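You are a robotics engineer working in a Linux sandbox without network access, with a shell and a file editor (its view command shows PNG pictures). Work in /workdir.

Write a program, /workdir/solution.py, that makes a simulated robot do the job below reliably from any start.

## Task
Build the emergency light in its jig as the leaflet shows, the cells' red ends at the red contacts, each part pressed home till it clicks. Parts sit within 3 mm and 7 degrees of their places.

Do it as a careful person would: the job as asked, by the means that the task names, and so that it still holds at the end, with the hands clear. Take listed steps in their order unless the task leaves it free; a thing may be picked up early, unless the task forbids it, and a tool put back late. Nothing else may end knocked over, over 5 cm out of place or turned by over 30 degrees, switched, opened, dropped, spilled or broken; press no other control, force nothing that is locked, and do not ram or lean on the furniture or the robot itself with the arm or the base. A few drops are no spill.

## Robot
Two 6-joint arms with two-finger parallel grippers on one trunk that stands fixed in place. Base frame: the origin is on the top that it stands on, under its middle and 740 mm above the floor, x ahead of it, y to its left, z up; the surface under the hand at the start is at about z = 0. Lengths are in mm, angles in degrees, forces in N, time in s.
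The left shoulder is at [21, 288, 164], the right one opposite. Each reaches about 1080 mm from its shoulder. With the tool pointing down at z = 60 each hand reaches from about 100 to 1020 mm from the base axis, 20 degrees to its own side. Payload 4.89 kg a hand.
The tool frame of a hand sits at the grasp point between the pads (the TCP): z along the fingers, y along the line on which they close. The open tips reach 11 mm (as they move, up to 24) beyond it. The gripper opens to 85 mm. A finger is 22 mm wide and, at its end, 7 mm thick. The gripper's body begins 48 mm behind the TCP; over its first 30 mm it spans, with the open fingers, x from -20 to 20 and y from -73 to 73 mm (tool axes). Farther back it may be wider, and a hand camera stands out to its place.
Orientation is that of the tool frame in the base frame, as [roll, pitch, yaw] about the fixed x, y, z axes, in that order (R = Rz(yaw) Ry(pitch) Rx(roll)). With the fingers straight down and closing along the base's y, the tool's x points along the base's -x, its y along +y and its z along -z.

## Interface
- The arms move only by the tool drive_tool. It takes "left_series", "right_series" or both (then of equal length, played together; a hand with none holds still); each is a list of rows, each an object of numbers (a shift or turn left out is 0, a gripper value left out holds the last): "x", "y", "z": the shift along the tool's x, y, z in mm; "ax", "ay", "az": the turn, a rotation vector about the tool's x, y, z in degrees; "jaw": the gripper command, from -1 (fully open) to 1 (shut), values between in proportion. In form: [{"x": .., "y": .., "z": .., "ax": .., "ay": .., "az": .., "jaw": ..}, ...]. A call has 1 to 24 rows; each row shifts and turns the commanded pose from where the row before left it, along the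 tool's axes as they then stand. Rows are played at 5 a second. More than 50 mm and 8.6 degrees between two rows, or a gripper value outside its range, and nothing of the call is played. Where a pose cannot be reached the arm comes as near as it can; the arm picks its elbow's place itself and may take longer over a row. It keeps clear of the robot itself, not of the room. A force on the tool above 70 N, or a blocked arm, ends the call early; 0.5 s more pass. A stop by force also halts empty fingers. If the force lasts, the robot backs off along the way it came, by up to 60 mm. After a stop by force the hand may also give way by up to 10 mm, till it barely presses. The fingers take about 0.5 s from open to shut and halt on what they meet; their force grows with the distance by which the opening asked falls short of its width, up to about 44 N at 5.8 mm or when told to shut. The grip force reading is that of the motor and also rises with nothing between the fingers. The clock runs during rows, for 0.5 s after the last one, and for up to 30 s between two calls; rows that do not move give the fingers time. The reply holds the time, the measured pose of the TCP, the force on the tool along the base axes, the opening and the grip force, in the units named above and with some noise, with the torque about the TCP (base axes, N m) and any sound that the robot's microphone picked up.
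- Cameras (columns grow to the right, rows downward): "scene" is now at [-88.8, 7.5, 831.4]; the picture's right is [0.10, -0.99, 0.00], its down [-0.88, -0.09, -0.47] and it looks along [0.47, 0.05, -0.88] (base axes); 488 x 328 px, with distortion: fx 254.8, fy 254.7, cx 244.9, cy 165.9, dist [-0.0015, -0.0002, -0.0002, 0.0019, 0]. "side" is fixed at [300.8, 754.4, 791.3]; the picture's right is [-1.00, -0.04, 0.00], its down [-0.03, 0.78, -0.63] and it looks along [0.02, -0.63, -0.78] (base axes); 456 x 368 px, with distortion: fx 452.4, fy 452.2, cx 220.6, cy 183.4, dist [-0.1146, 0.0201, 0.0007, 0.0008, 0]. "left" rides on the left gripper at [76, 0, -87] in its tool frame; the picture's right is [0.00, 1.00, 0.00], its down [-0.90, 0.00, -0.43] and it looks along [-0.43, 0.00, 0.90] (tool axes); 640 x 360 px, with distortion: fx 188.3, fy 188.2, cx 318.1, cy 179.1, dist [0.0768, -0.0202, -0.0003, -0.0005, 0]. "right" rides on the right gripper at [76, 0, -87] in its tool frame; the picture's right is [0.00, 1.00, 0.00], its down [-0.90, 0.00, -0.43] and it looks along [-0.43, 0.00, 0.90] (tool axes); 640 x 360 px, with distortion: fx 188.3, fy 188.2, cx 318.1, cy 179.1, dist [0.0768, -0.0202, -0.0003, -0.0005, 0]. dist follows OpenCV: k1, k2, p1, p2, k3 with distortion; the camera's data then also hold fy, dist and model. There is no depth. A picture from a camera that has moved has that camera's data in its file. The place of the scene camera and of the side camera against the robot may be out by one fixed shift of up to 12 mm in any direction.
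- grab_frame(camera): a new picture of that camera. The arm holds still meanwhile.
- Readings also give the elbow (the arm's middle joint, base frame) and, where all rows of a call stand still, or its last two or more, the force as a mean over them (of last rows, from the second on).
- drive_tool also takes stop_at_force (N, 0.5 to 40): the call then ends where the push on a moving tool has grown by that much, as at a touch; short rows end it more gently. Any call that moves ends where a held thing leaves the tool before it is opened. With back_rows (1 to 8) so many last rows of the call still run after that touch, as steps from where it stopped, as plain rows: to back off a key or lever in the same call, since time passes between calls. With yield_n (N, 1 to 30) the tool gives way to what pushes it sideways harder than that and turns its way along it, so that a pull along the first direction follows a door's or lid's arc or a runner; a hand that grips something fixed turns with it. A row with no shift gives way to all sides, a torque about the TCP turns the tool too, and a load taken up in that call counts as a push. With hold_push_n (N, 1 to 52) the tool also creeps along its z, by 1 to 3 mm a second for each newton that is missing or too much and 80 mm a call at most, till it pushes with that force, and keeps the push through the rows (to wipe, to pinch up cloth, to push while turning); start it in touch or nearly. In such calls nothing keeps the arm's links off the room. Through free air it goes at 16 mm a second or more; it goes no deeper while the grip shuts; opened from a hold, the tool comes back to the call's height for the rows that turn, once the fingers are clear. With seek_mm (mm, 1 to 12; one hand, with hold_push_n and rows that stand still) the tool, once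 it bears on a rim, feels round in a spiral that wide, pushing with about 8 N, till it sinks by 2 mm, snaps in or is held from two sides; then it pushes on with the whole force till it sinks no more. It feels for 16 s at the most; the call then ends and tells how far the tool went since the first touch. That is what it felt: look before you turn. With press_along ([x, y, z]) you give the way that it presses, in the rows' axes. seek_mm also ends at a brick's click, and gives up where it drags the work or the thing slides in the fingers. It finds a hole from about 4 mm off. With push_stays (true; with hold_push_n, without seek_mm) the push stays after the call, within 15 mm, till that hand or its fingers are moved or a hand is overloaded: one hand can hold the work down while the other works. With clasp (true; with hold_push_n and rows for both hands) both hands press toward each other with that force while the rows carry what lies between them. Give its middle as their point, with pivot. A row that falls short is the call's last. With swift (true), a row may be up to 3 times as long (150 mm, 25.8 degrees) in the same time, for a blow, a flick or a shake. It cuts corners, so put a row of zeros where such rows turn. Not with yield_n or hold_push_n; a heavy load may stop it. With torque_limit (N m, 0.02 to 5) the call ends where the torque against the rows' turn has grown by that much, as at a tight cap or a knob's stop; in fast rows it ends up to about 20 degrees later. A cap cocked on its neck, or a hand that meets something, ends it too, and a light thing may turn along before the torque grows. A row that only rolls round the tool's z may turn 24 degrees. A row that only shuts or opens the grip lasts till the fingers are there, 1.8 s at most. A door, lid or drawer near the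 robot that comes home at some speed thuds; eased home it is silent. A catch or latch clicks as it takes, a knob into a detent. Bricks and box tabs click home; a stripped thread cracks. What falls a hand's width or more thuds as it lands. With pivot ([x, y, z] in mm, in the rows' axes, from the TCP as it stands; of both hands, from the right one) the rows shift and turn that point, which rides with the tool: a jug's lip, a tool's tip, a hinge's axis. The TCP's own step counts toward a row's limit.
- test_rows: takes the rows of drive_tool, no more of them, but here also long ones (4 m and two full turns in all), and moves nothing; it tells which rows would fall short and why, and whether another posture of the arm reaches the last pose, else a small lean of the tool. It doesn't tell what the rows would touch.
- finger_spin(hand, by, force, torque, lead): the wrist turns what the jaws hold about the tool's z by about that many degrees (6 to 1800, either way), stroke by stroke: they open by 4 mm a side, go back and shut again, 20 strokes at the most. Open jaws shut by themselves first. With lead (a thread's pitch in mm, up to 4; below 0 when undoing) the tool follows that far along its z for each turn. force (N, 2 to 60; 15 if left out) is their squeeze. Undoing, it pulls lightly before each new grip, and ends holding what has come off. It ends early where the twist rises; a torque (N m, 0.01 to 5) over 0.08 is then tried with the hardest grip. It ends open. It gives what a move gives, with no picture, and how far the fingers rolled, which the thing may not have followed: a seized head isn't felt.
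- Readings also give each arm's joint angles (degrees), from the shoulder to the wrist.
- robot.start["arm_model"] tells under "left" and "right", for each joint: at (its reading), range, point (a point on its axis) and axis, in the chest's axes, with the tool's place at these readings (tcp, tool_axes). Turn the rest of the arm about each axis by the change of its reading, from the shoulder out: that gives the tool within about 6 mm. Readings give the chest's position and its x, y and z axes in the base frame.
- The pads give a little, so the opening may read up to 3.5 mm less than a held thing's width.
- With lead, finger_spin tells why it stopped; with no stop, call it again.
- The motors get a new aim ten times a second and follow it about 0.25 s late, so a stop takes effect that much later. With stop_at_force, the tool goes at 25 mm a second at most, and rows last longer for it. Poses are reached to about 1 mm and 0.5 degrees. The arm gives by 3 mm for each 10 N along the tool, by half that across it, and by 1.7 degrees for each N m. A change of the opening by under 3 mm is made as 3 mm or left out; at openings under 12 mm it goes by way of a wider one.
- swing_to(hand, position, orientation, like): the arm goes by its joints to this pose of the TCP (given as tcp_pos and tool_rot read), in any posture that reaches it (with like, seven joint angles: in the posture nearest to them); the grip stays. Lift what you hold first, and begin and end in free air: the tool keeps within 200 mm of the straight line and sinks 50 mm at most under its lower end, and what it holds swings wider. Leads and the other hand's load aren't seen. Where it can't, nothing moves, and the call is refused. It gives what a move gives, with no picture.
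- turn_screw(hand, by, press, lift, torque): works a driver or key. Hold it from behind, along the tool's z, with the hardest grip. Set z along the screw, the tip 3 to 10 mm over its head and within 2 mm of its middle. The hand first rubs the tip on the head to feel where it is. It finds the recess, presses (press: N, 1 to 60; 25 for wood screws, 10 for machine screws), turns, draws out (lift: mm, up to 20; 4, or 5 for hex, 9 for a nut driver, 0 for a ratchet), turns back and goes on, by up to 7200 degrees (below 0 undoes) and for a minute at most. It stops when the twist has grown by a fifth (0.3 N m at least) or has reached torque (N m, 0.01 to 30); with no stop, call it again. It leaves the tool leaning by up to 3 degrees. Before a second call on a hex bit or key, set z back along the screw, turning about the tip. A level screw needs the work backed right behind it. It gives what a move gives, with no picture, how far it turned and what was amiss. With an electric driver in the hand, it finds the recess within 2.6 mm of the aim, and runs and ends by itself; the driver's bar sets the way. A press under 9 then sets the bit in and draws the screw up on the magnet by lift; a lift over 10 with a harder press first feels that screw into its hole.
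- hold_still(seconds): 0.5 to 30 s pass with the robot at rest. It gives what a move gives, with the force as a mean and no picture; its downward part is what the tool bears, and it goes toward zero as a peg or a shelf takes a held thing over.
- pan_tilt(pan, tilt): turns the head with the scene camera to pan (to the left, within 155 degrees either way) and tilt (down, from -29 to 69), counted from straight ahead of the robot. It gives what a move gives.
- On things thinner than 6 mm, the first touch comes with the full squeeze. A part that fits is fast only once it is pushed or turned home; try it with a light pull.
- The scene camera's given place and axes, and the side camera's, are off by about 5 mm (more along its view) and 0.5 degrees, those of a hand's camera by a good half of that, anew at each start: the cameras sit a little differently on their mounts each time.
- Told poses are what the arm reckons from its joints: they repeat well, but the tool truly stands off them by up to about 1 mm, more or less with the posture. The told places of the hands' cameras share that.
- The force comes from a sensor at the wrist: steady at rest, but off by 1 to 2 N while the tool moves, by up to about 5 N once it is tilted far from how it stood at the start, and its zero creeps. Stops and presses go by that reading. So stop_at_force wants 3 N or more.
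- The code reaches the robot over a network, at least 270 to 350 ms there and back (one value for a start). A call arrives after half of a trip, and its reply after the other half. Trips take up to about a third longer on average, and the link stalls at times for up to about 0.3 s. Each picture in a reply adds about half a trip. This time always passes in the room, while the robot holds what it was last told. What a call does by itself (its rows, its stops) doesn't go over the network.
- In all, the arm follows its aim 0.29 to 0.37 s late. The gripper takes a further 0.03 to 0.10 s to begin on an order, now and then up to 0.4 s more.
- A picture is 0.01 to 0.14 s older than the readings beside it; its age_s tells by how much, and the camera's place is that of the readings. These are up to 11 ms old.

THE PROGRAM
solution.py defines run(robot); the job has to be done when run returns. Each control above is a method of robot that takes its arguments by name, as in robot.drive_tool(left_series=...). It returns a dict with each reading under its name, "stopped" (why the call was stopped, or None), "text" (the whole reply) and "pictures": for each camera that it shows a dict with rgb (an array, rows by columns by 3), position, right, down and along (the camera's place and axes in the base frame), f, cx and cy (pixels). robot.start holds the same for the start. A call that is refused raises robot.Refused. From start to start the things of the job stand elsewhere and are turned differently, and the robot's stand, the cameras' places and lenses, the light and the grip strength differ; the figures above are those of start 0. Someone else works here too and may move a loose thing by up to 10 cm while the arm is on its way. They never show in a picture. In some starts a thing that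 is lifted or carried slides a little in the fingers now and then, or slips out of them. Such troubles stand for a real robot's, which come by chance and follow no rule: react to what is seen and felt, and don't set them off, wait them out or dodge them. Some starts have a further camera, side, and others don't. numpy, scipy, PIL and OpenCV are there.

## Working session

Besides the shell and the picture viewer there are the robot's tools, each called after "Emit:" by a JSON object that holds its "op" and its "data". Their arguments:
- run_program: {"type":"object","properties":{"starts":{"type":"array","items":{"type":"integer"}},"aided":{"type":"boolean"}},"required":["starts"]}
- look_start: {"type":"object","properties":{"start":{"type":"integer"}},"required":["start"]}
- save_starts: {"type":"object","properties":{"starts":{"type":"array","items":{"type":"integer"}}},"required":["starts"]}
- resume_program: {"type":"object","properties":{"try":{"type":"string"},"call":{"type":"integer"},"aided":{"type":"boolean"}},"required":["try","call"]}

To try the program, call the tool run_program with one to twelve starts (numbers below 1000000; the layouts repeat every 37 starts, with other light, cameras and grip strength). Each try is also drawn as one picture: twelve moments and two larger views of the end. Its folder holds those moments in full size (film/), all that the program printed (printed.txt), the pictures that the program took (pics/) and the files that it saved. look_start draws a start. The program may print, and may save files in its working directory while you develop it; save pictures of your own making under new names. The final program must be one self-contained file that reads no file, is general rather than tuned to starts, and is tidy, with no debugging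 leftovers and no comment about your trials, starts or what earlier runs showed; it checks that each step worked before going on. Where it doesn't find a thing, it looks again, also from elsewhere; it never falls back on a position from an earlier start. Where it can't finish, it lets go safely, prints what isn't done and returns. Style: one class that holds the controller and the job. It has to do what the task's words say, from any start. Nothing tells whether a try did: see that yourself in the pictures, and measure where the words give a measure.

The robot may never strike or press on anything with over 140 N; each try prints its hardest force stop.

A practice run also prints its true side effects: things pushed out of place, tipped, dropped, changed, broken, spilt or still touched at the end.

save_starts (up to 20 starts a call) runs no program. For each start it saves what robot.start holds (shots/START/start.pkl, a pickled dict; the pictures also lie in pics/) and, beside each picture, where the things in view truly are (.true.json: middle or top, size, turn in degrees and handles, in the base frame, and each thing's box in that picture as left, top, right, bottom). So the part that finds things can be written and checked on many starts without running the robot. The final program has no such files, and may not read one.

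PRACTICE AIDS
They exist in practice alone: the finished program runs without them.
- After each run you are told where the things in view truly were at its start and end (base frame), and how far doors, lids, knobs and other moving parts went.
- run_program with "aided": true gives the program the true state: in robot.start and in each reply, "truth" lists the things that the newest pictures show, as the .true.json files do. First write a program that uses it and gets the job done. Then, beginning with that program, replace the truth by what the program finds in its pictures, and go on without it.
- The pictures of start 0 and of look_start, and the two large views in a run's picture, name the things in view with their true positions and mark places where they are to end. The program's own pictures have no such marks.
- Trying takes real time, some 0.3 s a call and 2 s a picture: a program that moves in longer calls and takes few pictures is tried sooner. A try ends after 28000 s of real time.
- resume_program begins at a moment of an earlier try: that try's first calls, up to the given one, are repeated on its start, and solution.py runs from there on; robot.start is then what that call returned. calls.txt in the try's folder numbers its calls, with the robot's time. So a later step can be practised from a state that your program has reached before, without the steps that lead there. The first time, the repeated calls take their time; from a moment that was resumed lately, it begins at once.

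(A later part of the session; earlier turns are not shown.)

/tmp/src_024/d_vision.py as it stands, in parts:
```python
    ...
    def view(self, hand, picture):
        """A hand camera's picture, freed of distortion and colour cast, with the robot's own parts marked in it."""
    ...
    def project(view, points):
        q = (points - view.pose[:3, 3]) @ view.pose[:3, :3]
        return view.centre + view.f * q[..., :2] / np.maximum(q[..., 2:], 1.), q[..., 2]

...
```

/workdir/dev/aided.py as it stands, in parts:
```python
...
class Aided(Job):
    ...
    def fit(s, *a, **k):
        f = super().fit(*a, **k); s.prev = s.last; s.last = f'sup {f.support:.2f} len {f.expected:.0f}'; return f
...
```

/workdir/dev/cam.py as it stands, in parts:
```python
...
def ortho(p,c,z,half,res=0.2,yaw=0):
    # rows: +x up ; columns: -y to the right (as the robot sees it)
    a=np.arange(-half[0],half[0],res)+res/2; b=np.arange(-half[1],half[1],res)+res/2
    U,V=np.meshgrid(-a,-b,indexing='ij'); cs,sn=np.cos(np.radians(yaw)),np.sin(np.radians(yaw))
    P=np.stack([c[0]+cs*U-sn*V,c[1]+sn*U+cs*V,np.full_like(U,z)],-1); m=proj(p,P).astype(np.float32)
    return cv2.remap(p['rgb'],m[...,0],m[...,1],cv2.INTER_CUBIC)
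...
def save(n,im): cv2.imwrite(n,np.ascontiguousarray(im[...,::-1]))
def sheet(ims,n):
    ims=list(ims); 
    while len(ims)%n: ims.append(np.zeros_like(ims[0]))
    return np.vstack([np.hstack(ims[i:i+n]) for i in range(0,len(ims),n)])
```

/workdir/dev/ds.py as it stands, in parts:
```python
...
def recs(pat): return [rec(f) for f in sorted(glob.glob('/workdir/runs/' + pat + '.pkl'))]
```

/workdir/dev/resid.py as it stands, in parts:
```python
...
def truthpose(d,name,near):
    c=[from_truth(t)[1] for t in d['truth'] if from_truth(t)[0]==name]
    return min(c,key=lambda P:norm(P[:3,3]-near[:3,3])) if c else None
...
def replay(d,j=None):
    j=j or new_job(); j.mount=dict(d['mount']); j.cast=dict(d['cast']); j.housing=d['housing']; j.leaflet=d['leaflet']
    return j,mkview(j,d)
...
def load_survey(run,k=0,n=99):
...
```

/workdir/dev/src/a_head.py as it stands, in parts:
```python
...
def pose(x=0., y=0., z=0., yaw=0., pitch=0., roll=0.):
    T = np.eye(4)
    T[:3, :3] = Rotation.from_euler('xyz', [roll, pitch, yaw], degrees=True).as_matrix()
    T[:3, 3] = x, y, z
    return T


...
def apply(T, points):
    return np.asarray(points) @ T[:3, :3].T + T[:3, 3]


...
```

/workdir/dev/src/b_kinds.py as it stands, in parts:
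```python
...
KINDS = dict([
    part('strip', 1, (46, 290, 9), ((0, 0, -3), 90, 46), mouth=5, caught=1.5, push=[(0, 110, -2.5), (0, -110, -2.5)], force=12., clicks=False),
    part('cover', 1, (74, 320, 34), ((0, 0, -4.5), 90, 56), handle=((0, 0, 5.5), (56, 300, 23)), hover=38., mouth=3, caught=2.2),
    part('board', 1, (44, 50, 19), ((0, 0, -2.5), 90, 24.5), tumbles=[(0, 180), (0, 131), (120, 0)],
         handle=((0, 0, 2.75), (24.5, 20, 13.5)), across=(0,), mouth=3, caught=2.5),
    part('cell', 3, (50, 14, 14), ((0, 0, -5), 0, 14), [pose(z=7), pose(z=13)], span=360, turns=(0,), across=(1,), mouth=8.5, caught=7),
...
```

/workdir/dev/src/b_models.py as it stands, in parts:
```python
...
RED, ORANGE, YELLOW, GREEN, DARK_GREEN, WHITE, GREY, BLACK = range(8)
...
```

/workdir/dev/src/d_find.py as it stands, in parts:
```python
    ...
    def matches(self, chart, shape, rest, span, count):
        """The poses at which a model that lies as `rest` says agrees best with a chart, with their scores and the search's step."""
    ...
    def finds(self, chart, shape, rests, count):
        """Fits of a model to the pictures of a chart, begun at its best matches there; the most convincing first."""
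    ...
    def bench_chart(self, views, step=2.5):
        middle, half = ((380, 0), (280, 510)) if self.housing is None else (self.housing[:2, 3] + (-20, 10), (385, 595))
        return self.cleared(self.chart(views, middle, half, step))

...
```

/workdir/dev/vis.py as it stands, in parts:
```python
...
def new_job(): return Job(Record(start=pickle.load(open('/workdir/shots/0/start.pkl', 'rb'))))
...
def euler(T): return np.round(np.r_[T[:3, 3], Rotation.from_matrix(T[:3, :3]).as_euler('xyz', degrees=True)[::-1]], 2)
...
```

Emit:
{"op": "run_program", "data": {"starts": [9,10,11,12,13,14], "aided": true}}

```text
start 9: the program ran to its end; ended at 3522 s after 2021 calls; force stops 0; side effects: none; picture: runs/025_start9/film.png
truly, at the start (base frame, mm): white led strip middle [222.0, 46.0, 5.0], turned -100.0 degrees; green cell middle [501.0, -198.0, 7.0], turned 152.0 degrees; green cell middle [437.0, -143.0, 7.0], turned 9.0 degrees; green cell middle [276.0, -202.0, 7.0], turned -56.0 degrees; charger board middle [516.0, 452.0, 9.0], turned 61.0 degrees; red fuse middle [253.0, 350.0, 6.0], turned -148.0 degrees; terminal block middle [400.0, 301.0, 9.0], turned 110.0 degrees; cable grommet middle [145.0, 238.0, 6.0], turned 46.0 degrees; cable grommet middle [480.0, 294.0, 6.0], turned 50.0 degrees; opal dome middle [131.0, -145.0, 7.0], turned 141.0 degrees; opal dome middle [87.0, 27.0, 7.0], turned -140.0 degrees; pilot cap middle [352.0, -328.0, 7.0], turned 135.0 degrees; clear cover middle [477.0, 68.0, 17.0], turned -90.0 degrees; emergency light leaflet middle [630.0, 74.0, 133.0], turned -91.0 degrees; cell rest middle [380.0, -215.0, 6.0], turned -90.0 degrees; fuse stand middle [345.0, 400.0, 6.0], turned -90.0 degrees
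truly, at the end (base frame, mm): white led strip middle [350.0, 70.0, 37.0], turned -90.0 degrees; green cell middle [351.0, -29.0, 15.0], turned -90.0 degrees; green cell middle [351.0, 35.0, 15.0], turned -90.0 degrees; green cell middle [351.0, 3.0, 15.0], turned -90.0 degrees; charger board middle [351.0, 92.0, 17.0], turned -90.0 degrees; red fuse middle [351.0, 142.0, 16.0], turned -90.0 degrees; terminal block middle [351.0, 176.0, 13.0], turned 90.0 degrees; cable grommet middle [247.0, -27.0, 10.0], turned 10.0 degrees; cable grommet middle [351.0, 228.0, 15.0], turned -90.0 degrees; opal dome middle [350.0, 140.0, 41.0], turned -168.0 degrees; opal dome middle [262.0, 90.0, 7.0], turned -81.0 degrees; pilot cap middle [350.0, 70.0, 41.0], turned 58.0 degrees; clear cover middle [351.0, 70.0, 37.0], turned -90.0 degrees; fuse stand middle [345.0, 400.0, 6.0], turned -90.0 degrees; cell rest middle [380.0, -215.0, 6.0], turned -90.0 degrees
Trying again: the grommet does not enter its seat.
Trying again: the grommet does not come to lie as needed.
Trying again: no hand can take the grommet.
Trying again: the fingers did not close on the grommet.
SKIPPED the grommet could not be fitted
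Trying again: the left hand was stopped on its way.
Trying again: the left hand was stopped on its way.
Trying again: the right hand was stopped on its way.
Trying again: the right hand was stopped on its way.
Trying again: the left hand was stopped on its way.
Trying again: the dome does not come to lie as needed.
Trying again: the dome does not come to lie as needed.
Trying again: the left hand was stopped on its way.
Trying again: the left hand was stopped on its way.
Trying again: the left hand was stopped on its way.
SKIPPED the dome could not be fitted
Trying again: the left hand was stopped on its way.
Trying again: the left hand was stopped on its way.
The emergency light is built.

start 10: the program ran to its end; ended at 2130 s after 1269 calls; force stops 0; side effects: none; picture: runs/025_start10/film.png
truly, at the start (base frame, mm): white led strip middle [247.0, 47.0, 5.0], turned -91.0 degrees; green cell middle [471.0, -134.0, 7.0], turned 117.0 degrees; green cell middle [385.0, -217.0, 13.0], turned -97.0 degrees; green cell middle [402.0, -372.0, 7.0], turned -18.0 degrees; charger board middle [253.0, 403.0, 9.0], turned 176.0 degrees; red fuse middle [442.0, 318.0, 6.0], turned -90.0 degrees; terminal block middle [172.0, 222.0, 9.0], turned -47.0 degrees; cable grommet middle [146.0, 298.0, 6.0], turned 1.0 degrees; cable grommet middle [206.0, 352.0, 6.0], turned 92.0 degrees; opal dome middle [206.0, -143.0, 7.0], turned -143.0 degrees; opal dome middle [98.0, 49.0, 7.0], turned 30.0 degrees; pilot cap middle [285.0, -154.0, 7.0], turned 115.0 degrees; clear cover middle [470.0, 103.0, 17.0], turned -87.0 degrees; emergency light leaflet middle [630.0, 36.0, 133.0], turned -90.0 degrees; cell rest middle [385.0, -218.0, 6.0],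 turned -97.0 degrees; emergency light housing middle [350.0, 70.0, 21.0], turned -90.0 degrees
truly, at the end (base frame, mm): white led strip middle [349.0, 70.0, 37.0], turned -90.0 degrees; green cell middle [349.0, 35.0, 15.0], turned -90.0 degrees; green cell middle [349.0, 3.0, 15.0], turned -90.0 degrees; green cell middle [349.0, -29.0, 15.0], turned -90.0 degrees; charger board middle [349.0, 92.0, 17.0], turned 90.0 degrees; red fuse middle [349.0, 142.0, 16.0], turned -91.0 degrees; terminal block middle [349.0, 176.0, 13.0], turned -90.0 degrees; cable grommet middle [349.0, -89.0, 15.0], turned 90.0 degrees; cable grommet middle [349.0, 228.0, 15.0], turned -89.0 degrees; opal dome middle [349.0, 0.0, 41.0], turned 176.0 degrees; opal dome middle [349.0, 140.0, 41.0], turned -61.0 degrees; pilot cap middle [349.0, 70.0, 41.0], turned 169.0 degrees; clear cover middle [427.0, 145.0, 23.0], turned -89.0 degrees; fuse stand middle [345.0, 400.0, 6.0], turned -90.0 degrees; cell rest middle [385.0, -218.0, 6.0], turned -97.0 degrees
Trying again: the right hand was stopped on its way.
Trying again: the left hand was stopped on its way.
Trying again: the left hand was stopped on its way.
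Trying again: the right hand was stopped on its way.
Trying again: the left hand was stopped on its way.
Trying again: the left hand was stopped on its way.
Trying again: the left hand was stopped on its way.
Trying again: the fingers did not close on the cover.
Trying again: the fingers did not close on the cover.
Trying again: the fingers did not close on the cover.
SKIPPED the cover could not be fitted
The emergency light is built.

start 11: the program ran to its end; ended at 2912 s after 1678 calls; force stops 1, the hardest at 70 N; side effects: none; picture: runs/025_start11/film.png
truly, at the start (base frame, mm): white led strip middle [127.0, -189.0, 5.0], turned -95.0 degrees; green cell middle [329.0, -210.0, 13.0], turned -103.0 degrees; green cell middle [508.0, -270.0, 7.0], turned -72.0 degrees; green cell middle [430.0, -239.0, 7.0], turned 40.0 degrees; charger board middle [152.0, 189.0, 9.0], turned -16.0 degrees; red fuse middle [237.0, 301.0, 6.0], turned -71.0 degrees; terminal block middle [142.0, 314.0, 9.0], turned -179.0 degrees; cable grommet middle [441.0, 285.0, 6.0], turned -24.0 degrees; cable grommet middle [345.0, 417.0, 6.0], turned 17.0 degrees; opal dome middle [199.0, -303.0, 7.0], turned -50.0 degrees; opal dome middle [481.0, -161.0, 7.0], turned -136.0 degrees; pilot cap middle [379.0, -194.0, 7.0], turned -106.0 degrees; clear cover middle [463.0, 65.0, 17.0], turned -90.0 degrees; emergency light leaflet middle [624.0, -6.0, 133.0], turned -88.0 degrees; emergency light housing middle [350.0, 20.0, 21.0], turned -90.0 degrees; cell rest middle [320.0, -252.0, 6.0], turned -103.0 degrees
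truly, at the end (base frame, mm): white led strip middle [350.0, 19.0, 37.0], turned -90.0 degrees; green cell middle [351.0, -16.0, 15.0], turned -90.0 degrees; green cell middle [351.0, -80.0, 15.0], turned -90.0 degrees; green cell middle [351.0, -48.0, 15.0], turned -90.0 degrees; charger board middle [351.0, 41.0, 17.0], turned -90.0 degrees; red fuse middle [351.0, 91.0, 16.0], turned 90.0 degrees; terminal block middle [351.0, 125.0, 13.0], turned -90.0 degrees; cable grommet middle [351.0, 178.0, 15.0], turned -90.0 degrees; cable grommet middle [351.0, -139.0, 15.0], turned 92.0 degrees; opal dome middle [199.0, -303.0, 7.0], turned -50.0 degrees; opal dome middle [350.0, 89.0, 42.0], turned -169.0 degrees; pilot cap middle [350.0, 19.0, 41.0], turned -136.0 degrees; clear cover middle [351.0, 19.0, 37.0], turned -90.0 degrees; cell rest middle [320.0, -251.0, 6.0], turned -103.0 degrees; fuse stand middle [345.0, 350.0, 6.0], turned -90.0 degrees
Trying again: the left hand was stopped on its way.
Trying again: the left hand was stopped on its way.
Trying again: the right hand was stopped on its way.
Trying again: the dome has slipped out of the fingers.
Trying again: no hand can take the dome.
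Trying again: no hand can take the dome.
Trying again: no hand can take the dome.
SKIPPED the dome could not be fitted
Trying again: no hand can take the dome.
Trying again: no hand can take the dome.
Trying again: the dome is not where it was.
Trying again: no hand can take the dome.
SKIPPED the dome could not be fitted
Trying again: the left hand was stopped on its way.
Trying again: the fingers did not close on the cover.
Trying again: the fingers did not close on the cover.
The emergency light is built.

start 12: the program ran to its end; ended at 2668 s after 1510 calls; force stops 0; side effects: none; picture: runs/025_start12/film.png
truly, at the start (base frame, mm): white led strip middle [231.0, -82.0, 5.0], turned -96.0 degrees; green cell middle [477.0, -272.0, 7.0], turned 112.0 degrees; green cell middle [445.0, -388.0, 7.0], turned 128.0 degrees; green cell middle [314.0, -486.0, 7.0], turned -145.0 degrees; charger board middle [69.0, 150.0, 9.0], turned -74.0 degrees; red fuse middle [191.0, 218.0, 6.0], turned 78.0 degrees; terminal block middle [244.0, 317.0, 9.0], turned -165.0 degrees; cable grommet middle [340.0, 189.0, 6.0], turned -110.0 degrees; cable grommet middle [242.0, 179.0, 6.0], turned 151.0 degrees; opal dome middle [185.0, -296.0, 7.0], turned -143.0 degrees; opal dome middle [254.0, -376.0, 7.0], turned -120.0 degrees; clear cover middle [469.0, -51.0, 17.0], turned -88.0 degrees; emergency light leaflet middle [635.0, -95.0, 133.0], turned -92.0 degrees; cell rest middle [380.0, -365.0, 6.0], turned -90.0 degrees; emergency light housing middle [350.0, -80.0, 21.0], turned -90.0 degrees
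truly, at the end (base frame, mm): white led strip middle [350.0, -80.0, 37.0], turned -90.0 degrees; green cell middle [350.0, -115.0, 15.0], turned -90.0 degrees; green cell middle [350.0, -147.0, 15.0], turned -90.0 degrees; green cell middle [350.0, -179.0, 15.0], turned -90.0 degrees; charger board middle [350.0, -58.0, 17.0], turned -92.0 degrees; red fuse middle [350.0, -7.0, 17.0], turned -90.0 degrees; terminal block middle [350.0, 26.0, 13.0], turned 90.0 degrees; cable grommet middle [350.0, 79.0, 15.0], turned 90.0 degrees; cable grommet middle [350.0, -238.0, 15.0], turned -91.0 degrees; opal dome middle [350.0, -150.0, 41.0], turned -159.0 degrees; opal dome middle [350.0, -10.0, 41.0], turned -120.0 degrees; pilot cap middle [350.0, -80.0, 41.0], turned -32.0 degrees; clear cover middle [414.0, -45.0, 28.0], turned -90.0 degrees; cell rest middle [380.0, -365.0, 6.0], turned -90.0 degrees
Trying again: the left hand was stopped on its way.
Trying again: the grommet has slipped out of the fingers.
Trying again: the board has slipped out of the fingers.
Trying again: the left hand was stopped on its way.
Trying again: the fuse has slipped out of the fingers.
Trying again: the fuse has moved.
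Trying again: the left hand was stopped on its way.
Trying again: the left hand was stopped on its way.
Trying again: no dome is to be seen.
Trying again: the right hand was stopped on its way.
Trying again: the fingers did not close on the cover.
Trying again: no hand can take the cover.
Trying again: no hand can take the cover.
SKIPPED the cover could not be fitted
The emergency light is built.

start 13: the program ran to its end; ended at 2846 s after 1591 calls; force stops 1, the hardest at 70 N; side effects: none; picture: runs/025_start13/film.png
truly, at the start (base frame, mm): white led strip middle [228.0, 191.0, 5.0], turned 104.0 degrees; green cell middle [318.0, -182.0, 13.0], turned -85.0 degrees; green cell middle [321.0, -224.0, 13.0], turned -85.0 degrees; green cell middle [495.0, -229.0, 7.0], turned 122.0 degrees; charger board middle [272.0, 466.0, 9.0], turned -96.0 degrees; red fuse middle [318.0, 310.0, 6.0], turned 144.0 degrees; terminal block middle [485.0, 213.0, 9.0], turned -2.0 degrees; cable grommet middle [451.0, 381.0, 6.0], turned 82.0 degrees; cable grommet middle [441.0, 275.0, 6.0], turned -100.0 degrees; opal dome middle [267.0, -86.0, 7.0], turned 140.0 degrees; opal dome middle [362.0, -323.0, 7.0], turned -20.0 degrees; pilot cap middle [124.0, 58.0, 7.0], turned -67.0 degrees; clear cover middle [488.0, 1.0, 17.0], turned -87.0 degrees; emergency light leaflet middle [649.0, 75.0, 133.0], turned -90.0 degrees; emergency light housing middle [350.0, 70.0, 21.0], turned -90.0 degrees; fuse stand middle [345.0, 400.0, 6.0], turned -90.0 degrees
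truly, at the end (base frame, mm): white led strip middle [350.0, 71.0, 37.0], turned 90.0 degrees; green cell middle [351.0, 36.0, 15.0], turned -90.0 degrees; green cell middle [351.0, 4.0, 15.0], turned -90.0 degrees; green cell middle [351.0, -28.0, 15.0], turned -90.0 degrees; charger board middle [351.0, 93.0, 17.0], turned 90.0 degrees; red fuse middle [351.0, 143.0, 16.0], turned -90.0 degrees; terminal block middle [351.0, 177.0, 13.0], turned 90.0 degrees; cable grommet middle [351.0, -88.0, 15.0], turned -90.0 degrees; cable grommet middle [351.0, 229.0, 15.0], turned -90.0 degrees; opal dome middle [228.0, 61.0, 7.0], turned -39.0 degrees; opal dome middle [351.0, 1.0, 41.0], turned -18.0 degrees; pilot cap middle [350.0, 71.0, 41.0], turned 46.0 degrees; clear cover middle [351.0, 71.0, 37.0], turned -90.0 degrees; fuse stand middle [345.0, 400.0, 6.0], turned -90.0 degrees; cell rest middle [321.0, -224.0, 6.0], turned -85.0 degrees
Trying again: the left hand was stopped on its way.
Trying again: the fingers did not close on the grommet.
Trying again: the board has slipped out of the fingers.
Trying again: the left hand was stopped on its way.
Trying again: the right hand was stopped on its way.
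Trying again: the left hand was stopped on its way.
Trying again: the left hand was stopped on its way.
Trying again: the dome does not come to lie as needed.
Trying again: the fingers did not close on the dome.
Trying again: there is no place to put the dome down.
SKIPPED the dome could not be fitted
The emergency light is built.

start 14: the program ran to its end; ended at 5574 s after 3252 calls; force stops 1, the hardest at 103 N; side effects: none; picture: runs/025_start14/film.png
truly, at the start (base frame, mm): white led strip middle [223.0, 37.0, 5.0], turned -90.0 degrees; green cell middle [485.0, -244.0, 7.0], turned 145.0 degrees; green cell middle [411.0, -246.0, 13.0], turned -98.0 degrees; green cell middle [434.0, -408.0, 7.0], turned -144.0 degrees; charger board middle [226.0, 307.0, 9.0], turned 138.0 degrees; red fuse middle [227.0, 405.0, 6.0], turned 156.0 degrees; terminal block middle [510.0, 310.0, 9.0], turned 69.0 degrees; cable grommet middle [397.0, 261.0, 6.0], turned 54.0 degrees; cable grommet middle [504.0, 375.0, 6.0], turned -16.0 degrees; opal dome middle [218.0, -314.0, 7.0], turned -44.0 degrees; opal dome middle [108.0, -61.0, 7.0], turned -101.0 degrees; clear cover middle [470.0, 20.0, 17.0], turned -90.0 degrees; cell rest middle [411.0, -247.0, 6.0], turned -98.0 degrees; emergency light leaflet middle [625.0, -24.0, 133.0], turned -91.0 degrees; emergency light housing middle [350.0, 20.0, 21.0], turned -90.0 degrees; fuse stand middle [345.0, 350.0, 6.0], turned -90.0 degrees
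truly, at the end (base frame, mm): white led strip middle [278.0, 66.0, 11.0], turned -90.0 degrees; green cell middle [350.0, -47.0, 15.0], turned -90.0 degrees; green cell middle [350.0, -15.0, 15.0], turned -90.0 degrees; green cell middle [439.0, -390.0, 7.0], turned 60.0 degrees; charger board middle [350.0, 42.0, 17.0], turned 90.0 degrees; red fuse middle [350.0, 92.0, 16.0], turned 91.0 degrees; terminal block middle [350.0, 126.0, 13.0], turned 90.0 degrees; cable grommet middle [350.0, 178.0, 15.0], turned -90.0 degrees; cable grommet middle [367.0, -100.0, 10.0], turned -99.0 degrees; opal dome middle [350.0, -35.0, 22.0], turned 123.0 degrees; opal dome middle [350.0, -66.0, 17.0], turned -108.0 degrees; pilot cap middle [347.0, 25.0, 16.0], turned 161.0 degrees; clear cover middle [350.0, 20.0, 37.0], turned -90.0 degrees; cell rest middle [411.0, -247.0, 6.0], turned -98.0 degrees; fuse stand middle [345.0, 350.0, 6.0], turned -90.0 degrees
Trying again: the left hand was stopped on its way.
Trying again: the fingers met something beside the grommet.
Trying again: no hand can take the grommet.
Trying again: the fingers did not close on the grommet.
SKIPPED the grommet could not be fitted
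Trying again: the right hand was stopped on its way.
Trying again: the cell does not come to lie as needed.
Trying again: the cell has slipped out of the fingers.
Trying again: the cell does not come to lie as needed.
Trying again: the cell does not come to lie as needed.
SKIPPED the cell could not be fitted
Trying again: the left hand was stopped on its way.
Trying again: no hand can take the strip.
Trying again: no hand can take the strip.
Trying again: no hand can take the strip.
SKIPPED the strip could not be fitted
Trying again: the cap has slipped out of the fingers.
Trying again: the cap is not home.
Trying again: the fingers did not close on the cap.
Trying again: the fingers did not close on the cap.
SKIPPED the cap could not be fitted
Trying again: the left hand was stopped on its way.
Trying again: the dome does not come to lie as needed.
Trying again: the right hand was stopped on its way.
Trying again: the dome is not home.
SKIPPED the dome could not be fitted
Trying again: the left hand was stopped on its way.
Trying again: the dome is not home.
Trying again: the dome is not where it was.
Trying again: the dome is not home.
SKIPPED the dome could not be fitted
Trying again: the left hand was stopped on its way.
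The emergency light is built.
```

```bash
cd /workdir/dev; cat > hl.sh <<'E'
#!/bin/bash
# hl.sh run from to : high-level log lines between two clock times
awk -v a=${2:-0} -v b=${3:-99999} '{ if ($1+0>0) t=$1+0; if (t>=a && t<=b) print }' /workdir/runs/$1/log.txt | grep -E "${P:-DROP|SETBACK|INSPECT|TAKE|ASIDE|PRESS|HOME|SKIPPED|GAP|SEEK|LOCATE|DONE}" | sed -e 's/  */ /g' | cut -c1-${W:-150}
E
chmod +x hl.sh; for s in 11 13 14; do grep -n -B3 -A3 "force on the tool.*[0-9][0-9] N\|above 70\|too high" ../runs/025_start$s/log.txt | grep -v "changed by" | head -0; done; grep -h -o "stopped[^.]*" ../runs/025_*/log.txt | sed 's/[0-9.]\+/N/g' | sort | uniq -c | sort -rn | head; ./hl.sh 025_start9 0 900
```

```text
    174 stopped in row N (left hand): the force on the tool changed by as much as was asked; the commanded pose now lies on the row's line, as far along as the tool got
    103 stopped in row N (right hand): the force on the tool changed by as much as was asked; the commanded pose now lies on the row's line, as far along as the tool got
     38 stopped on its way
     10 stopped in row N (left hand): the arm was blocked (arm near the robot's body); the commanded pose is now the measured one
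      5 stopped in row N (left hand): the held thing left the tool; the commanded pose is now the measured one
      3 stopped in row N (left hand): the force on the tool passed its limit at N N (the readings are from after the stop); the commanded pose is now the measured one
      3 stopped in row N (left hand): it sank and bears again, or is held from two sides; the commanded pose is now the measured one
      2 stopped in row N (right hand): the held thing left the tool; the commanded pose is now the measured one
 56.4 INSPECT grommet [-1.2 0.2 0. ] 0.2 tilt 90 sup 0.92 len 152 flat [479. 294. 6.]
 61.1 LOCATE grommet [-1. 0.4 -0. ] -0.1 tilt 90 sup 0.87 len 276
 68.4 TAKE grommet ('left', 16, 0, 0) False 13 True
 76.9 GAP 0.2
 83.0 INSPECT grommet [-0.1 -0.5 0. ] 0.4 tilt 90 sup 0.93 len 131 flat [470. 300. 6.]
 89.2 LOCATE grommet [ 0.1 -0.5 -0. ] -0.3 tilt 90 sup 0.91 len 237
 96.4 TAKE grommet ('left', 180, 0) True 9 True
 106.0 GAP 7.5
 118.0 GAP 0.8
 124.5 PRESS left -0.4 True
 124.5 HOME grommet True
 128.0 INSPECT grommet [-1.6 -0.7 0. ] 90.5 tilt 90 sup 0.75 len 151 flat [143. 237. 6.]
 134.5 LOCATE grommet [-1.6 -0.3 0. ] 90.5 tilt 90 sup 0.69 len 292
 141.5 TAKE grommet ('left', 11, 38, 0) False 40 True
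 152.5 GAP 1.2
 158.7 INSPECT grommet [-0.8 -1.1 -0. ] 89.0 tilt 90 sup 0.83 len 151 flat [170. 180. 6.]
 164.4 LOCATE grommet [-0.9 -1. 0. ] 89.1 tilt 90 sup 0.76 len 257
 171.6 TAKE grommet ('left', 0, 0) True 7 True
 180.2 GAP 20.1
 194.1 SEEK
 211.7 SEEK
 228.9 SEEK
 233.9 GAP 20.4
 243.8 SEEK
 261.4 SEEK
 278.5 SEEK
 SETBACK the grommet does not enter its seat
 281.9 ASIDE grommet
 294.5 GAP 1.8
 417.8 INSPECT grommet [ 0.3 -0.3 0. ] 0.7 tilt 90 sup 0.79 len 462 flat [260. -91. 6.]
 430.7 LOCATE grommet [ 0.3 -0.3 0. ] 0.7 tilt 90 sup 0.77 len 600
 437.9 TAKE grommet ('left', 13, 0, 0) False 25 True
 446.2 GAP 9.2
 447.8 ASIDE grommet
 455.4 GAP 8.9
 488.1 INSPECT grommet [ 0.6 0.1 -0.3] 40.3 tilt 90 sup 0.42 len 411 FALLEN lean 3 [231. -30. 15.]
 499.3 LOCATE grommet [ 0.6 0.1 -0.6] 40.1 tilt 90 sup 0.83 len 614
 506.6 TAKE grommet ('left', 15, 0, 1) False 6 True
 506.6 ASIDE grommet
 513.6 GAP 8.5
 546.2 INSPECT grommet [-0.1 0.3 -0.3] 40.0 tilt 90 sup 0.49 len 381 FALLEN lean 2 [231. -31. 15.]
 557.4 LOCATE grommet [-0.1 0.4 -0.5] 40.2 tilt 90 sup 0.85 len 573
 564.6 TAKE grommet ('left', 15, 0, 1) False 6 True
 564.6 ASIDE grommet
 571.6 GAP 8.8
 604.8 INSPECT grommet [ 0.5 -0.2 0.1] -140.2 tilt 90 sup 0.49 len 380 FALLEN lean 2 [230. -30. 15.]
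 616.2 LOCATE grommet [ 0.4 -0.1 -0.3] -140.2 tilt 90 sup 0.81 len 592
 623.4 TAKE grommet ('left', 15, 0, 0) False 5 True
 623.4 ASIDE grommet
 630.3 GAP 8.6
 662.7 INSPECT grommet [-0.1 0.3 -0.5] 52.9 tilt 76 sup 0.40 len 425 FALLEN lean 20 [223. -33. 13.]
 674.1 LOCATE grommet [-0.2 0.4 -0.9] 52.7 tilt 76 sup 0.86 len 533
 681.3 TAKE grommet ('left', 16, 0, 2) False 14 True
 681.3 ASIDE grommet
 691.0 GAP 6.8
 724.3 INSPECT grommet [ 0.5 0.2 -0.6] 161.3 tilt 89 sup 0.50 len 375 FALLEN lean 4 [230. -32. 14.]
 735.4 LOCATE grommet [ 0.5 0.3 -0.9] 161.4 tilt 89 sup 0.84 len 597
 742.5 TAKE grommet ('left', 17, 0, 1) False 7 True
 742.5 ASIDE grommet
 750.2 GAP 7.8
 SETBACK the grommet does not come to lie as needed
 885.5 INSPECT grommet [-14. 12.2 -9. ] -0.0 tilt 0 sup 0.34 len 481 flat [335. 240. 6.]
 SETBACK no hand can take the grommet
```

```bash
cd /workdir/dev; P="STOCK" W=700 ./hl.sh 025_start9 0 900; grep -c "arm was blocked" ../runs/025_*/log.txt; grep -B2 -A1 -m2 "arm was blocked" ../runs/025_start*/log.txt | cut -c8-200 | head -24; for s in 11 13 14; do grep -B5 -A2 "passed its limit" ../runs/025_start$s/log.txt | cut -c1-190; echo; done
```

```text
 45.3 STOCK 8 True [('strip', [221, 47, 5]), ('cover', [477, 70, 17]), ('board', [515, 455, 10]), ('cell', [502, -198, 7]), ('cell', [437, -143, 7]), ('cell', [277, -200, 7]), ('terminal', [399, 302, 9]), ('fuse', [252, 351, 6]), ('dome', [130, -145, 7]), ('dome', [86, 28, 7]), ('rest', [380, -216, 6]), ('stand', [345, 402, 6]), ('grommet', [479, 296, 6]), ('grommet', [144, 239, 6]), ('cap', [350, -329, 6])]
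 358.6 STOCK 10 False [('strip', [203, -34, 4]), ('cover', [477, 70, 17]), ('board', [515, 455, 10]), ('cell', [437, -143, 7]), ('cell', [502, -198, 7]), ('cell', [277, -200, 7]), ('terminal', [399, 302, 9]), ('fuse', [252, 351, 6]), ('dome', [87, 27, 7]), ('dome', [130, -145, 7]), ('rest', [380, -216, 6]), ('stand', [345, 402, 6]), ('grommet', [260, -90, 6]), ('cap', [350, -329, 6])]
 396.0 STOCK 15 False [('strip', [487, 57, 5]), ('cover', [416, 69, 17]), ('board', [515, 455, 10]), ('cell', [277, -200, 7]), ('cell', [437, -143, 7]), ('cell', [502, -198, 7]), ('terminal', [399, 302, 9]), ('fuse', [252, 351, 6]), ('dome', [87, 27, 7]), ('dome', [130, -145, 7]), ('rest', [380, -216, 6]), ('stand', [345, 402, 6]), ('grommet', [260, -90, 6]), ('cap', [350, -329, 6])]
 812.0 STOCK 9 True [('strip', [218, 44, 5]), ('cover', [476, 70, 17]), ('board', [515, 455, 10]), ('cell', [437, -143, 7]), ('cell', [502, -198, 7]), ('cell', [277, -202, 7]), ('terminal', [399, 302, 9]), ('fuse', [252, 351, 6]), ('dome', [86, 28, 7]), ('dome', [130, -145, 7]), ('rest', [381, -216, 6]), ('stand', [345, 402, 6]), ('grommet', [324, 222, 13]), ('cap', [350, -329, 6])]
 865.5 STOCK 15 True [('strip', [218, 44, 5]), ('cover', [476, 70, 17]), ('board', [515, 455, 10]), ('cell', [277, -202, 7]), ('cell', [437, -143, 7]), ('cell', [502, -198, 7]), ('terminal', [399, 302, 9]), ('fuse', [252, 351, 6]), ('dome', [86, 28, 7]), ('dome', [130, -145, 7]), ('rest', [381, -216, 6]), ('stand', [345, 402, 6]), ('grommet', [324, 222, 13]), ('cap', [350, -329, 6])]
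../runs/025_start10/log.txt:0
../runs/025_start11/log.txt:0
../runs/025_start12/log.txt:0
../runs/025_start13/log.txt:0
../runs/025_start14/log.txt:0
../runs/025_start9/log.txt:10
/025_start9/log.txt-3330.4     l 1 [207.3, 90.6, 20.7] [179.9, -61.1, 0.0] F [0.7, 2.4, 0.4] w 38.4
/025_start9/log.txt-3332.4     l 5 [177.7, 91.0, 45.5] [179.9, -61.2, 0.0] F [0.8, 2.1, 0.4] w 38.4
/025_start9/log.txt:3335.2     l 36 [177.8, 90.9, 60.7] [-180.0, -61.2, 0.0] F [0.8, 2.4, 0.7] w 85.3 stops so far: 1 stopped in row 3 (left hand): the arm was blocked (arm near the robot's bod
/025_start9/log.txt-       SETBACK the left hand was stopped on its way
/025_start9/log.txt-3335.2 INSPECT dome [ -3.4   1.3 -29.3] 0.0 tilt 79 sup 0.56 len 82 FALLEN lean 67 [230.  90.  17.]
/025_start9/log.txt-3335.2 STEP
/025_start9/log.txt:3336.1     l 4 [177.7, 90.5, 60.0] [-179.9, -61.2, -0.2] F [0.4, 2.3, 0.9] w 85.3 left hand out of reach, approached as far as the arm can: row 1 (row 1: the arm would meet 
/025_start9/log.txt-3337.7     l 28 [177.7, 90.5, 60.0] [-179.9, -61.2, -0.1] F [0.5, 2.2, 0.3] w 85.3 stops so far: 3 stopped in row 1 (left hand): the arm was blocked (arm near the robot's bo
2654.6 INSPECT cover [-1.4  1.   1.2] 0.5 tilt 23 sup 0.26 len 5028 FALLEN lean 22 [432. 149.  29.]
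2670.1     l 7 [434.2, 149.9, 91.9] [179.9, 0.0, 108.6] F [1.2, 2.5, 0.7] w 68.5
2670.1 look 345 locate
2670.1 LOCATE cover [-1.2  1.1  0.8] 0.5 tilt 23 sup 0.78 len 5030
2673.8     l 11 [433.3, 149.1, 49.6] [179.9, -0.1, 108.7] F [1.5, 2.2, 1.3] w 68.5
2675.5     l 1 [435.3, 148.5, 63.4] [178.4, -0.1, 108.5] F [-3.4, 2.3, 10.1] w 14.8 stops so far: 1, the hardest at 70 N stopped in row 1 (left hand): the force on the tool passed its limit 
2677.0     l 1 [434.2, 149.0, 62.2] [178.8, 0.1, 108.5] F [1.8, 2.1, 0.8] w 68.5 stops so far: 1, the hardest at 70 N
       SETBACK the fingers did not close on the cover

2416.3 INSPECT dome unknown sup 0.84 len 448 FALLEN lean 19 [226. 211.  16.]
2422.7     l 5 [243.0, 210.4, 75.8] [179.8, -20.2, 179.8] F [0.7, 0.6, -1.0] w 42.9
2422.7 look 279 locate
2422.7 LOCATE dome unknown sup 0.90 len 550
2426.6     l 11 [229.9, 210.7, 36.2] [179.1, -19.4, -179.5] F [0.8, 0.2, -0.6] w 42.3
2427.8     l 1 [230.6, 210.8, 39.2] [179.0, -19.4, -179.5] F [1.0, -0.2, -0.6] w 0.0 stops so far: 1, the hardest at 70 N stopped in row 1 (left hand): the force on the tool passed its limit
2429.5     l 1 [230.8, 210.7, 39.6] [179.1, -19.4, -179.5] F [1.2, -0.2, -0.6] w 41.5 stops so far: 1, the hardest at 70 N
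       SETBACK the fingers did not close on the dome

2934.5     l 9 [351.3, 20.8, 58.0] [179.9, -0.1, 179.8] F [-0.1, -1.8, 0.1] w 12.8
2934.5 GAP -3.9
2936.0     l 3 [351.1, 20.5, 52.4] [179.9, -0.1, 179.8] F [-0.1, -1.6, 0.0] w 12.8
2937.5     l 3 [351.4, 20.4, 48.6] [179.8, -0.2, 179.8] F [-1.5, -0.3, 8.0] w 12.8
2939.1     l 3 [351.3, 20.3, 48.1] [179.7, -0.1, 179.9] F [-4.6, 1.5, 21.3] w 12.8
2940.3     l 3 [350.9, 20.0, 44.5] [179.8, -0.2, 180.0] F [0.5, -2.2, 1.3] w 12.8 stops so far: 1, the hardest at 103 N stopped in row 2 (left hand): the force on the tool passed its limit a
2941.7     l 1 [350.7, 19.6, 44.4] [179.9, -0.3, 180.0] F [0.0, -3.9, -0.3] w 18.4 stops so far: 1, the hardest at 103 N
2943.6     l 5 [350.8, 20.0, 86.0] [179.8, -0.2, 180.0] F [0.4, -1.9, -0.4] w 18.4 stops so far: 1, the hardest at 103 N
```

```bash
cd /workdir/dev; cat > /tmp/x.py <<'E'
exec(open('resid.py').read())
ims=[]
for d in recs('025_start9/v0[0-4]*_inspect_grommet')[:8]:
    j,v=replay(d); P=truthpose(d,'grommet',d['thing'][1]); print(d['file'][-28:],euler(P))
    ims.append(ortho(j,v,pose(*P[:2,3],0,euler(P)[3]),(16,16),.11,12,300))
cam.save('/workdir/pics/a.png',cam.sheet(ims,4))
E
export OMP_NUM_THREADS=1; python3 - < /tmp/x.py
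```

```text
rt9/v009_inspect_grommet.pkl [480. 294.   6. 140.  -0.  90.]
rt9/v010_inspect_grommet.pkl [480. 294.   6. 140.  -0.  90.]
rt9/v013_inspect_grommet.pkl [470. 300.   6. 180.   0.  90.]
rt9/v014_inspect_grommet.pkl [470. 300.   6. 180.   0.  90.]
rt9/v018_inspect_grommet.pkl [145. 238.   6. 136.   0.  90.]
rt9/v019_inspect_grommet.pkl [145. 238.   6. 136.   0.  90.]
rt9/v022_inspect_grommet.pkl [171. 181.   6. -90.   0.  90.]
rt9/v023_inspect_grommet.pkl [171. 181.   6. -90.   0.  90.]
```

View /workdir/pics/a.png

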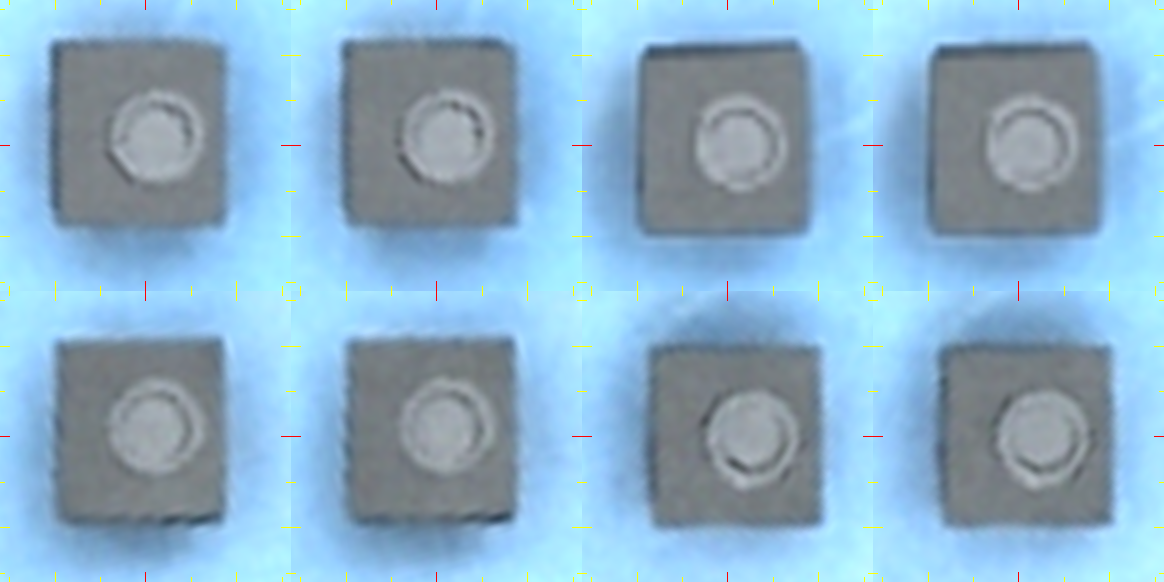

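```bash
cd /workdir/dev; cat > /tmp/x.py <<'E'
exec(open('resid.py').read())
radii, angles = np.repeat([3.9, 4.6, 6., 6.7], 36), np.radians(np.arange(144) * 10)
k=KINDS['grommet']; n=0; rows=[]
for run in sorted(glob.glob('/workdir/runs/02[45]_*')):
    fs=sorted(glob.glob(run+'/v*_inspect_grommet.pkl'))+sorted(glob.glob(run+'/v*_find_top_grommet.pkl')); fs.sort()
    num=[int(f.split('/v')[-1][:3]) for f in fs]
    for i in range(len(fs)-1):
        if num[i+1]==num[i]+1 and (i==0 or num[i-1]!=num[i]-1) and (i+2>=len(fs) or num[i+2]!=num[i]+2):
            ds=[rec(f) for f in fs[i:i+2]]; j=new_job(); views=[replay(d,j)[1] for d in ds]; P=truthpose(ds[0],'grommet',ds[0]['thing'][1])
            if P is None or abs(P[2,3]-6)>1: continue
            def paleness(T):
                spots = apply(T, np.c_[radii * np.cos(angles), np.full(len(radii), 6.8 * np.sign(T[2, 1])), 1.4 + radii * np.sin(angles)])
                shades = [cv2.remap(view.rgb[..., 0], j.project(view, spots)[0].astype(np.float32)[None], None, cv2.INTER_LINEAR)[0] for view in views]
                return np.mean(shades, axis=0) @ np.sign(5.3 - radii)
            F=[j.fit(views,k.shape,P@pose(pitch=t),(3,3,.01,.01,.01,4)) for t in (0,90,180,270)]
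            s=np.array([f.support for f in F]); p=np.array([paleness(f.pose) for f in F])
            old=[int(np.argmax([paleness(f.pose@pose(pitch=t-90*a)) for t in (0,90,180,270)])) for a,f in enumerate(F)]
            rows.append(np.r_[s[0]-s[1:].max(),p[0]-p[1:].max()])
            if p[0]-p[1:].max()<1.5 or any(old): print(run[-11:],num[i],s,p,old)
rows=np.array(rows); print(len(rows),rows.min(0),np.median(rows,0))
E
export OMP_NUM_THREADS=1; python3 - < /tmp/x.py &
cat > /tmp/y.py <<'E'
exec(open('resid.py').read())
for n in (10,15):
    j,views,truth=load_survey('025_start9',1,n); ch=j.bench_chart(views); k=KINDS['strip']
    print(n,[(round(s,2),euler(T)[[0,1,3]].round().tolist()) for s,T,_ in j.matches(ch,k.shape,k.rests[0],180,5)])
    print([(round(f.merit,2),round(f.support,2),round(f.expected),euler(f.pose)[[0,1,3]].round().tolist()) for f in j.finds(ch,k.shape,[(k.rests[0],180)],5)])
L=ch.likeness
im=np.clip(np.dstack([L[...,YELLOW],L[...,GREY],L[...,WHITE]])*300,0,255).astype(np.uint8)[::-1,::-1]
cam.save('/workdir/pics/a.png',cv2.resize(im,None,fx=2.,fy=2.,interpolation=cv2.INTER_NEAREST))
E
python3 - < /tmp/y.py > /tmp/o2.txt; wait; cat /tmp/o2.txt
```

```text
/024_start1 16 [0.94 0.82 0.96 0.79] [4.72 2.12 1.94 4.51] [0, 3, 0, 0]
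/024_start1 27 [0.95 0.79 0.91 0.76] [1.67 2.59 5.86 3.33] [2, 2, 2, 2]
/024_start1 31 [0.94 0.72 0.93 0.81] [1.94 1.7  5.53 1.6 ] [2, 2, 2, 2]
/024_start1 36 [0.93 0.78 0.93 0.73] [5.46 1.59 1.88 1.98] [0, 3, 0, 0]
/024_start2 38 [0.93 0.78 0.94 0.79] [5.73 2.51 1.37 4.56] [0, 3, 0, 3]
/024_start3 18 [0.85 0.82 0.74 0.82] [4.72 1.83 1.78 1.71] [0, 1, 0, 0]
/024_start5 9 [0.9  0.74 0.91 0.74] [3.89 1.96 1.93 3.02] [0, 0, 0, 0]
/024_start5 13 [0.88 0.71 0.88 0.66] [4.56 2.27 1.66 2.36] [0, 3, 0, 0]
/024_start5 18 [0.92 0.76 0.93 0.75] [4.54 1.74 1.87 4.82] [0, 3, 0, 3]
/024_start6 14 [0.86 0.68 0.85 0.74] [3.16 3.18 2.19 2.08] [0, 0, 0, 3]
/024_start6 51 [0.73 0.65 0.73 0.66] [3.64 1.95 2.46 1.88] [0, 0, 0, 0]
/024_start7 20 [0.81 0.64 0.82 0.66] [5.09 2.49 1.65 3.19] [0, 0, 0, 1]
/024_start7 25 [0.89 0.74 0.92 0.73] [4.36 1.26 1.63 2.97] [0, 0, 0, 0]
/024_start7 47 [0.95 0.76 0.92 0.79] [4.96 2.7  2.46 2.3 ] [0, 0, 0, 1]
025_start10 12 [0.92 0.72 0.89 0.75] [4.03 2.42 1.75 2.7 ] [0, 0, 0, 1]
025_start10 16 [0.9  0.76 0.91 0.7 ] [5.01 2.08 1.94 2.13] [0, 3, 0, 0]
025_start10 20 [0.92 0.77 0.89 0.67] [4.86 1.7  1.52 3.49] [0, 0, 0, 0]
025_start10 25 [0.79 0.65 0.79 0.6 ] [5.26 2.24 2.94 1.5 ] [0, 0, 0, 1]
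025_start10 29 [0.75 0.67 0.77 0.68] [5.57 2.35 2.62 3.86] [0, 3, 0, 0]
025_start11 9 [0.91 0.75 0.95 0.78] [6.5  4.85 1.1  2.63] [0, 1, 0, 0]
025_start14 20 [0.95 0.75 0.95 0.78] [6.55 6.15 1.81 2.23] [0, 1, 0, 1]
/025_start9 9 [0.92 0.79 0.93 0.73] [5.45 1.46 2.05 2.97] [0, 0, 0, 3]
/025_start9 18 [0.94 0.77 0.94 0.78] [4.61 2.24 2.44 2.21] [0, 0, 0, 1]
/025_start9 22 [0.95 0.83 0.96 0.8 ] [5.11 2.6  1.55 3.84] [0, 1, 0, 0]
50 [-0.05 -4.18] [-0.01  2.19]
10 [(0.65, [224.0, 50.0, 171.0]), (0.38, [239.0, 147.0, 171.0]), (0.37, [209.0, -48.0, 171.0]), (0.25, [494.0, 50.0, 0.0]), (0.19, [501.0, 155.0, 176.0])]
[(np.float64(0.8), np.float64(0.44), 458, [203.0, -34.0, 170.0]), (np.float64(0.74), np.float64(0.36), 1300, [237.0, 142.0, 170.0]), (np.float64(0.68), np.float64(0.42), 1098, [495.0, 50.0, -0.0]), (np.float64(0.65), np.float64(0.1), 810, [220.0, 48.0, 170.0]), (np.float64(0.55), np.float64(0.36), 1348, [496.0, 153.0, 180.0])]
15 [(0.65, [224.0, 50.0, 171.0]), (0.38, [239.0, 147.0, 171.0]), (0.37, [209.0, -48.0, 171.0]), (0.27, [494.0, 50.0, 0.0]), (0.19, [501.0, 155.0, 176.0])]
[(np.float64(0.9), np.float64(0.64), 265, [487.0, 57.0, -0.0]), (np.float64(0.81), np.float64(0.44), 458, [203.0, -34.0, 170.0]), (np.float64(0.74), np.float64(0.36), 1301, [237.0, 142.0, 170.0]), (np.float64(0.65), np.float64(0.11), 810, [220.0, 48.0, 170.0]), (np.float64(0.56), np.float64(0.36), 1348, [496.0, 153.0, 180.0])]
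```

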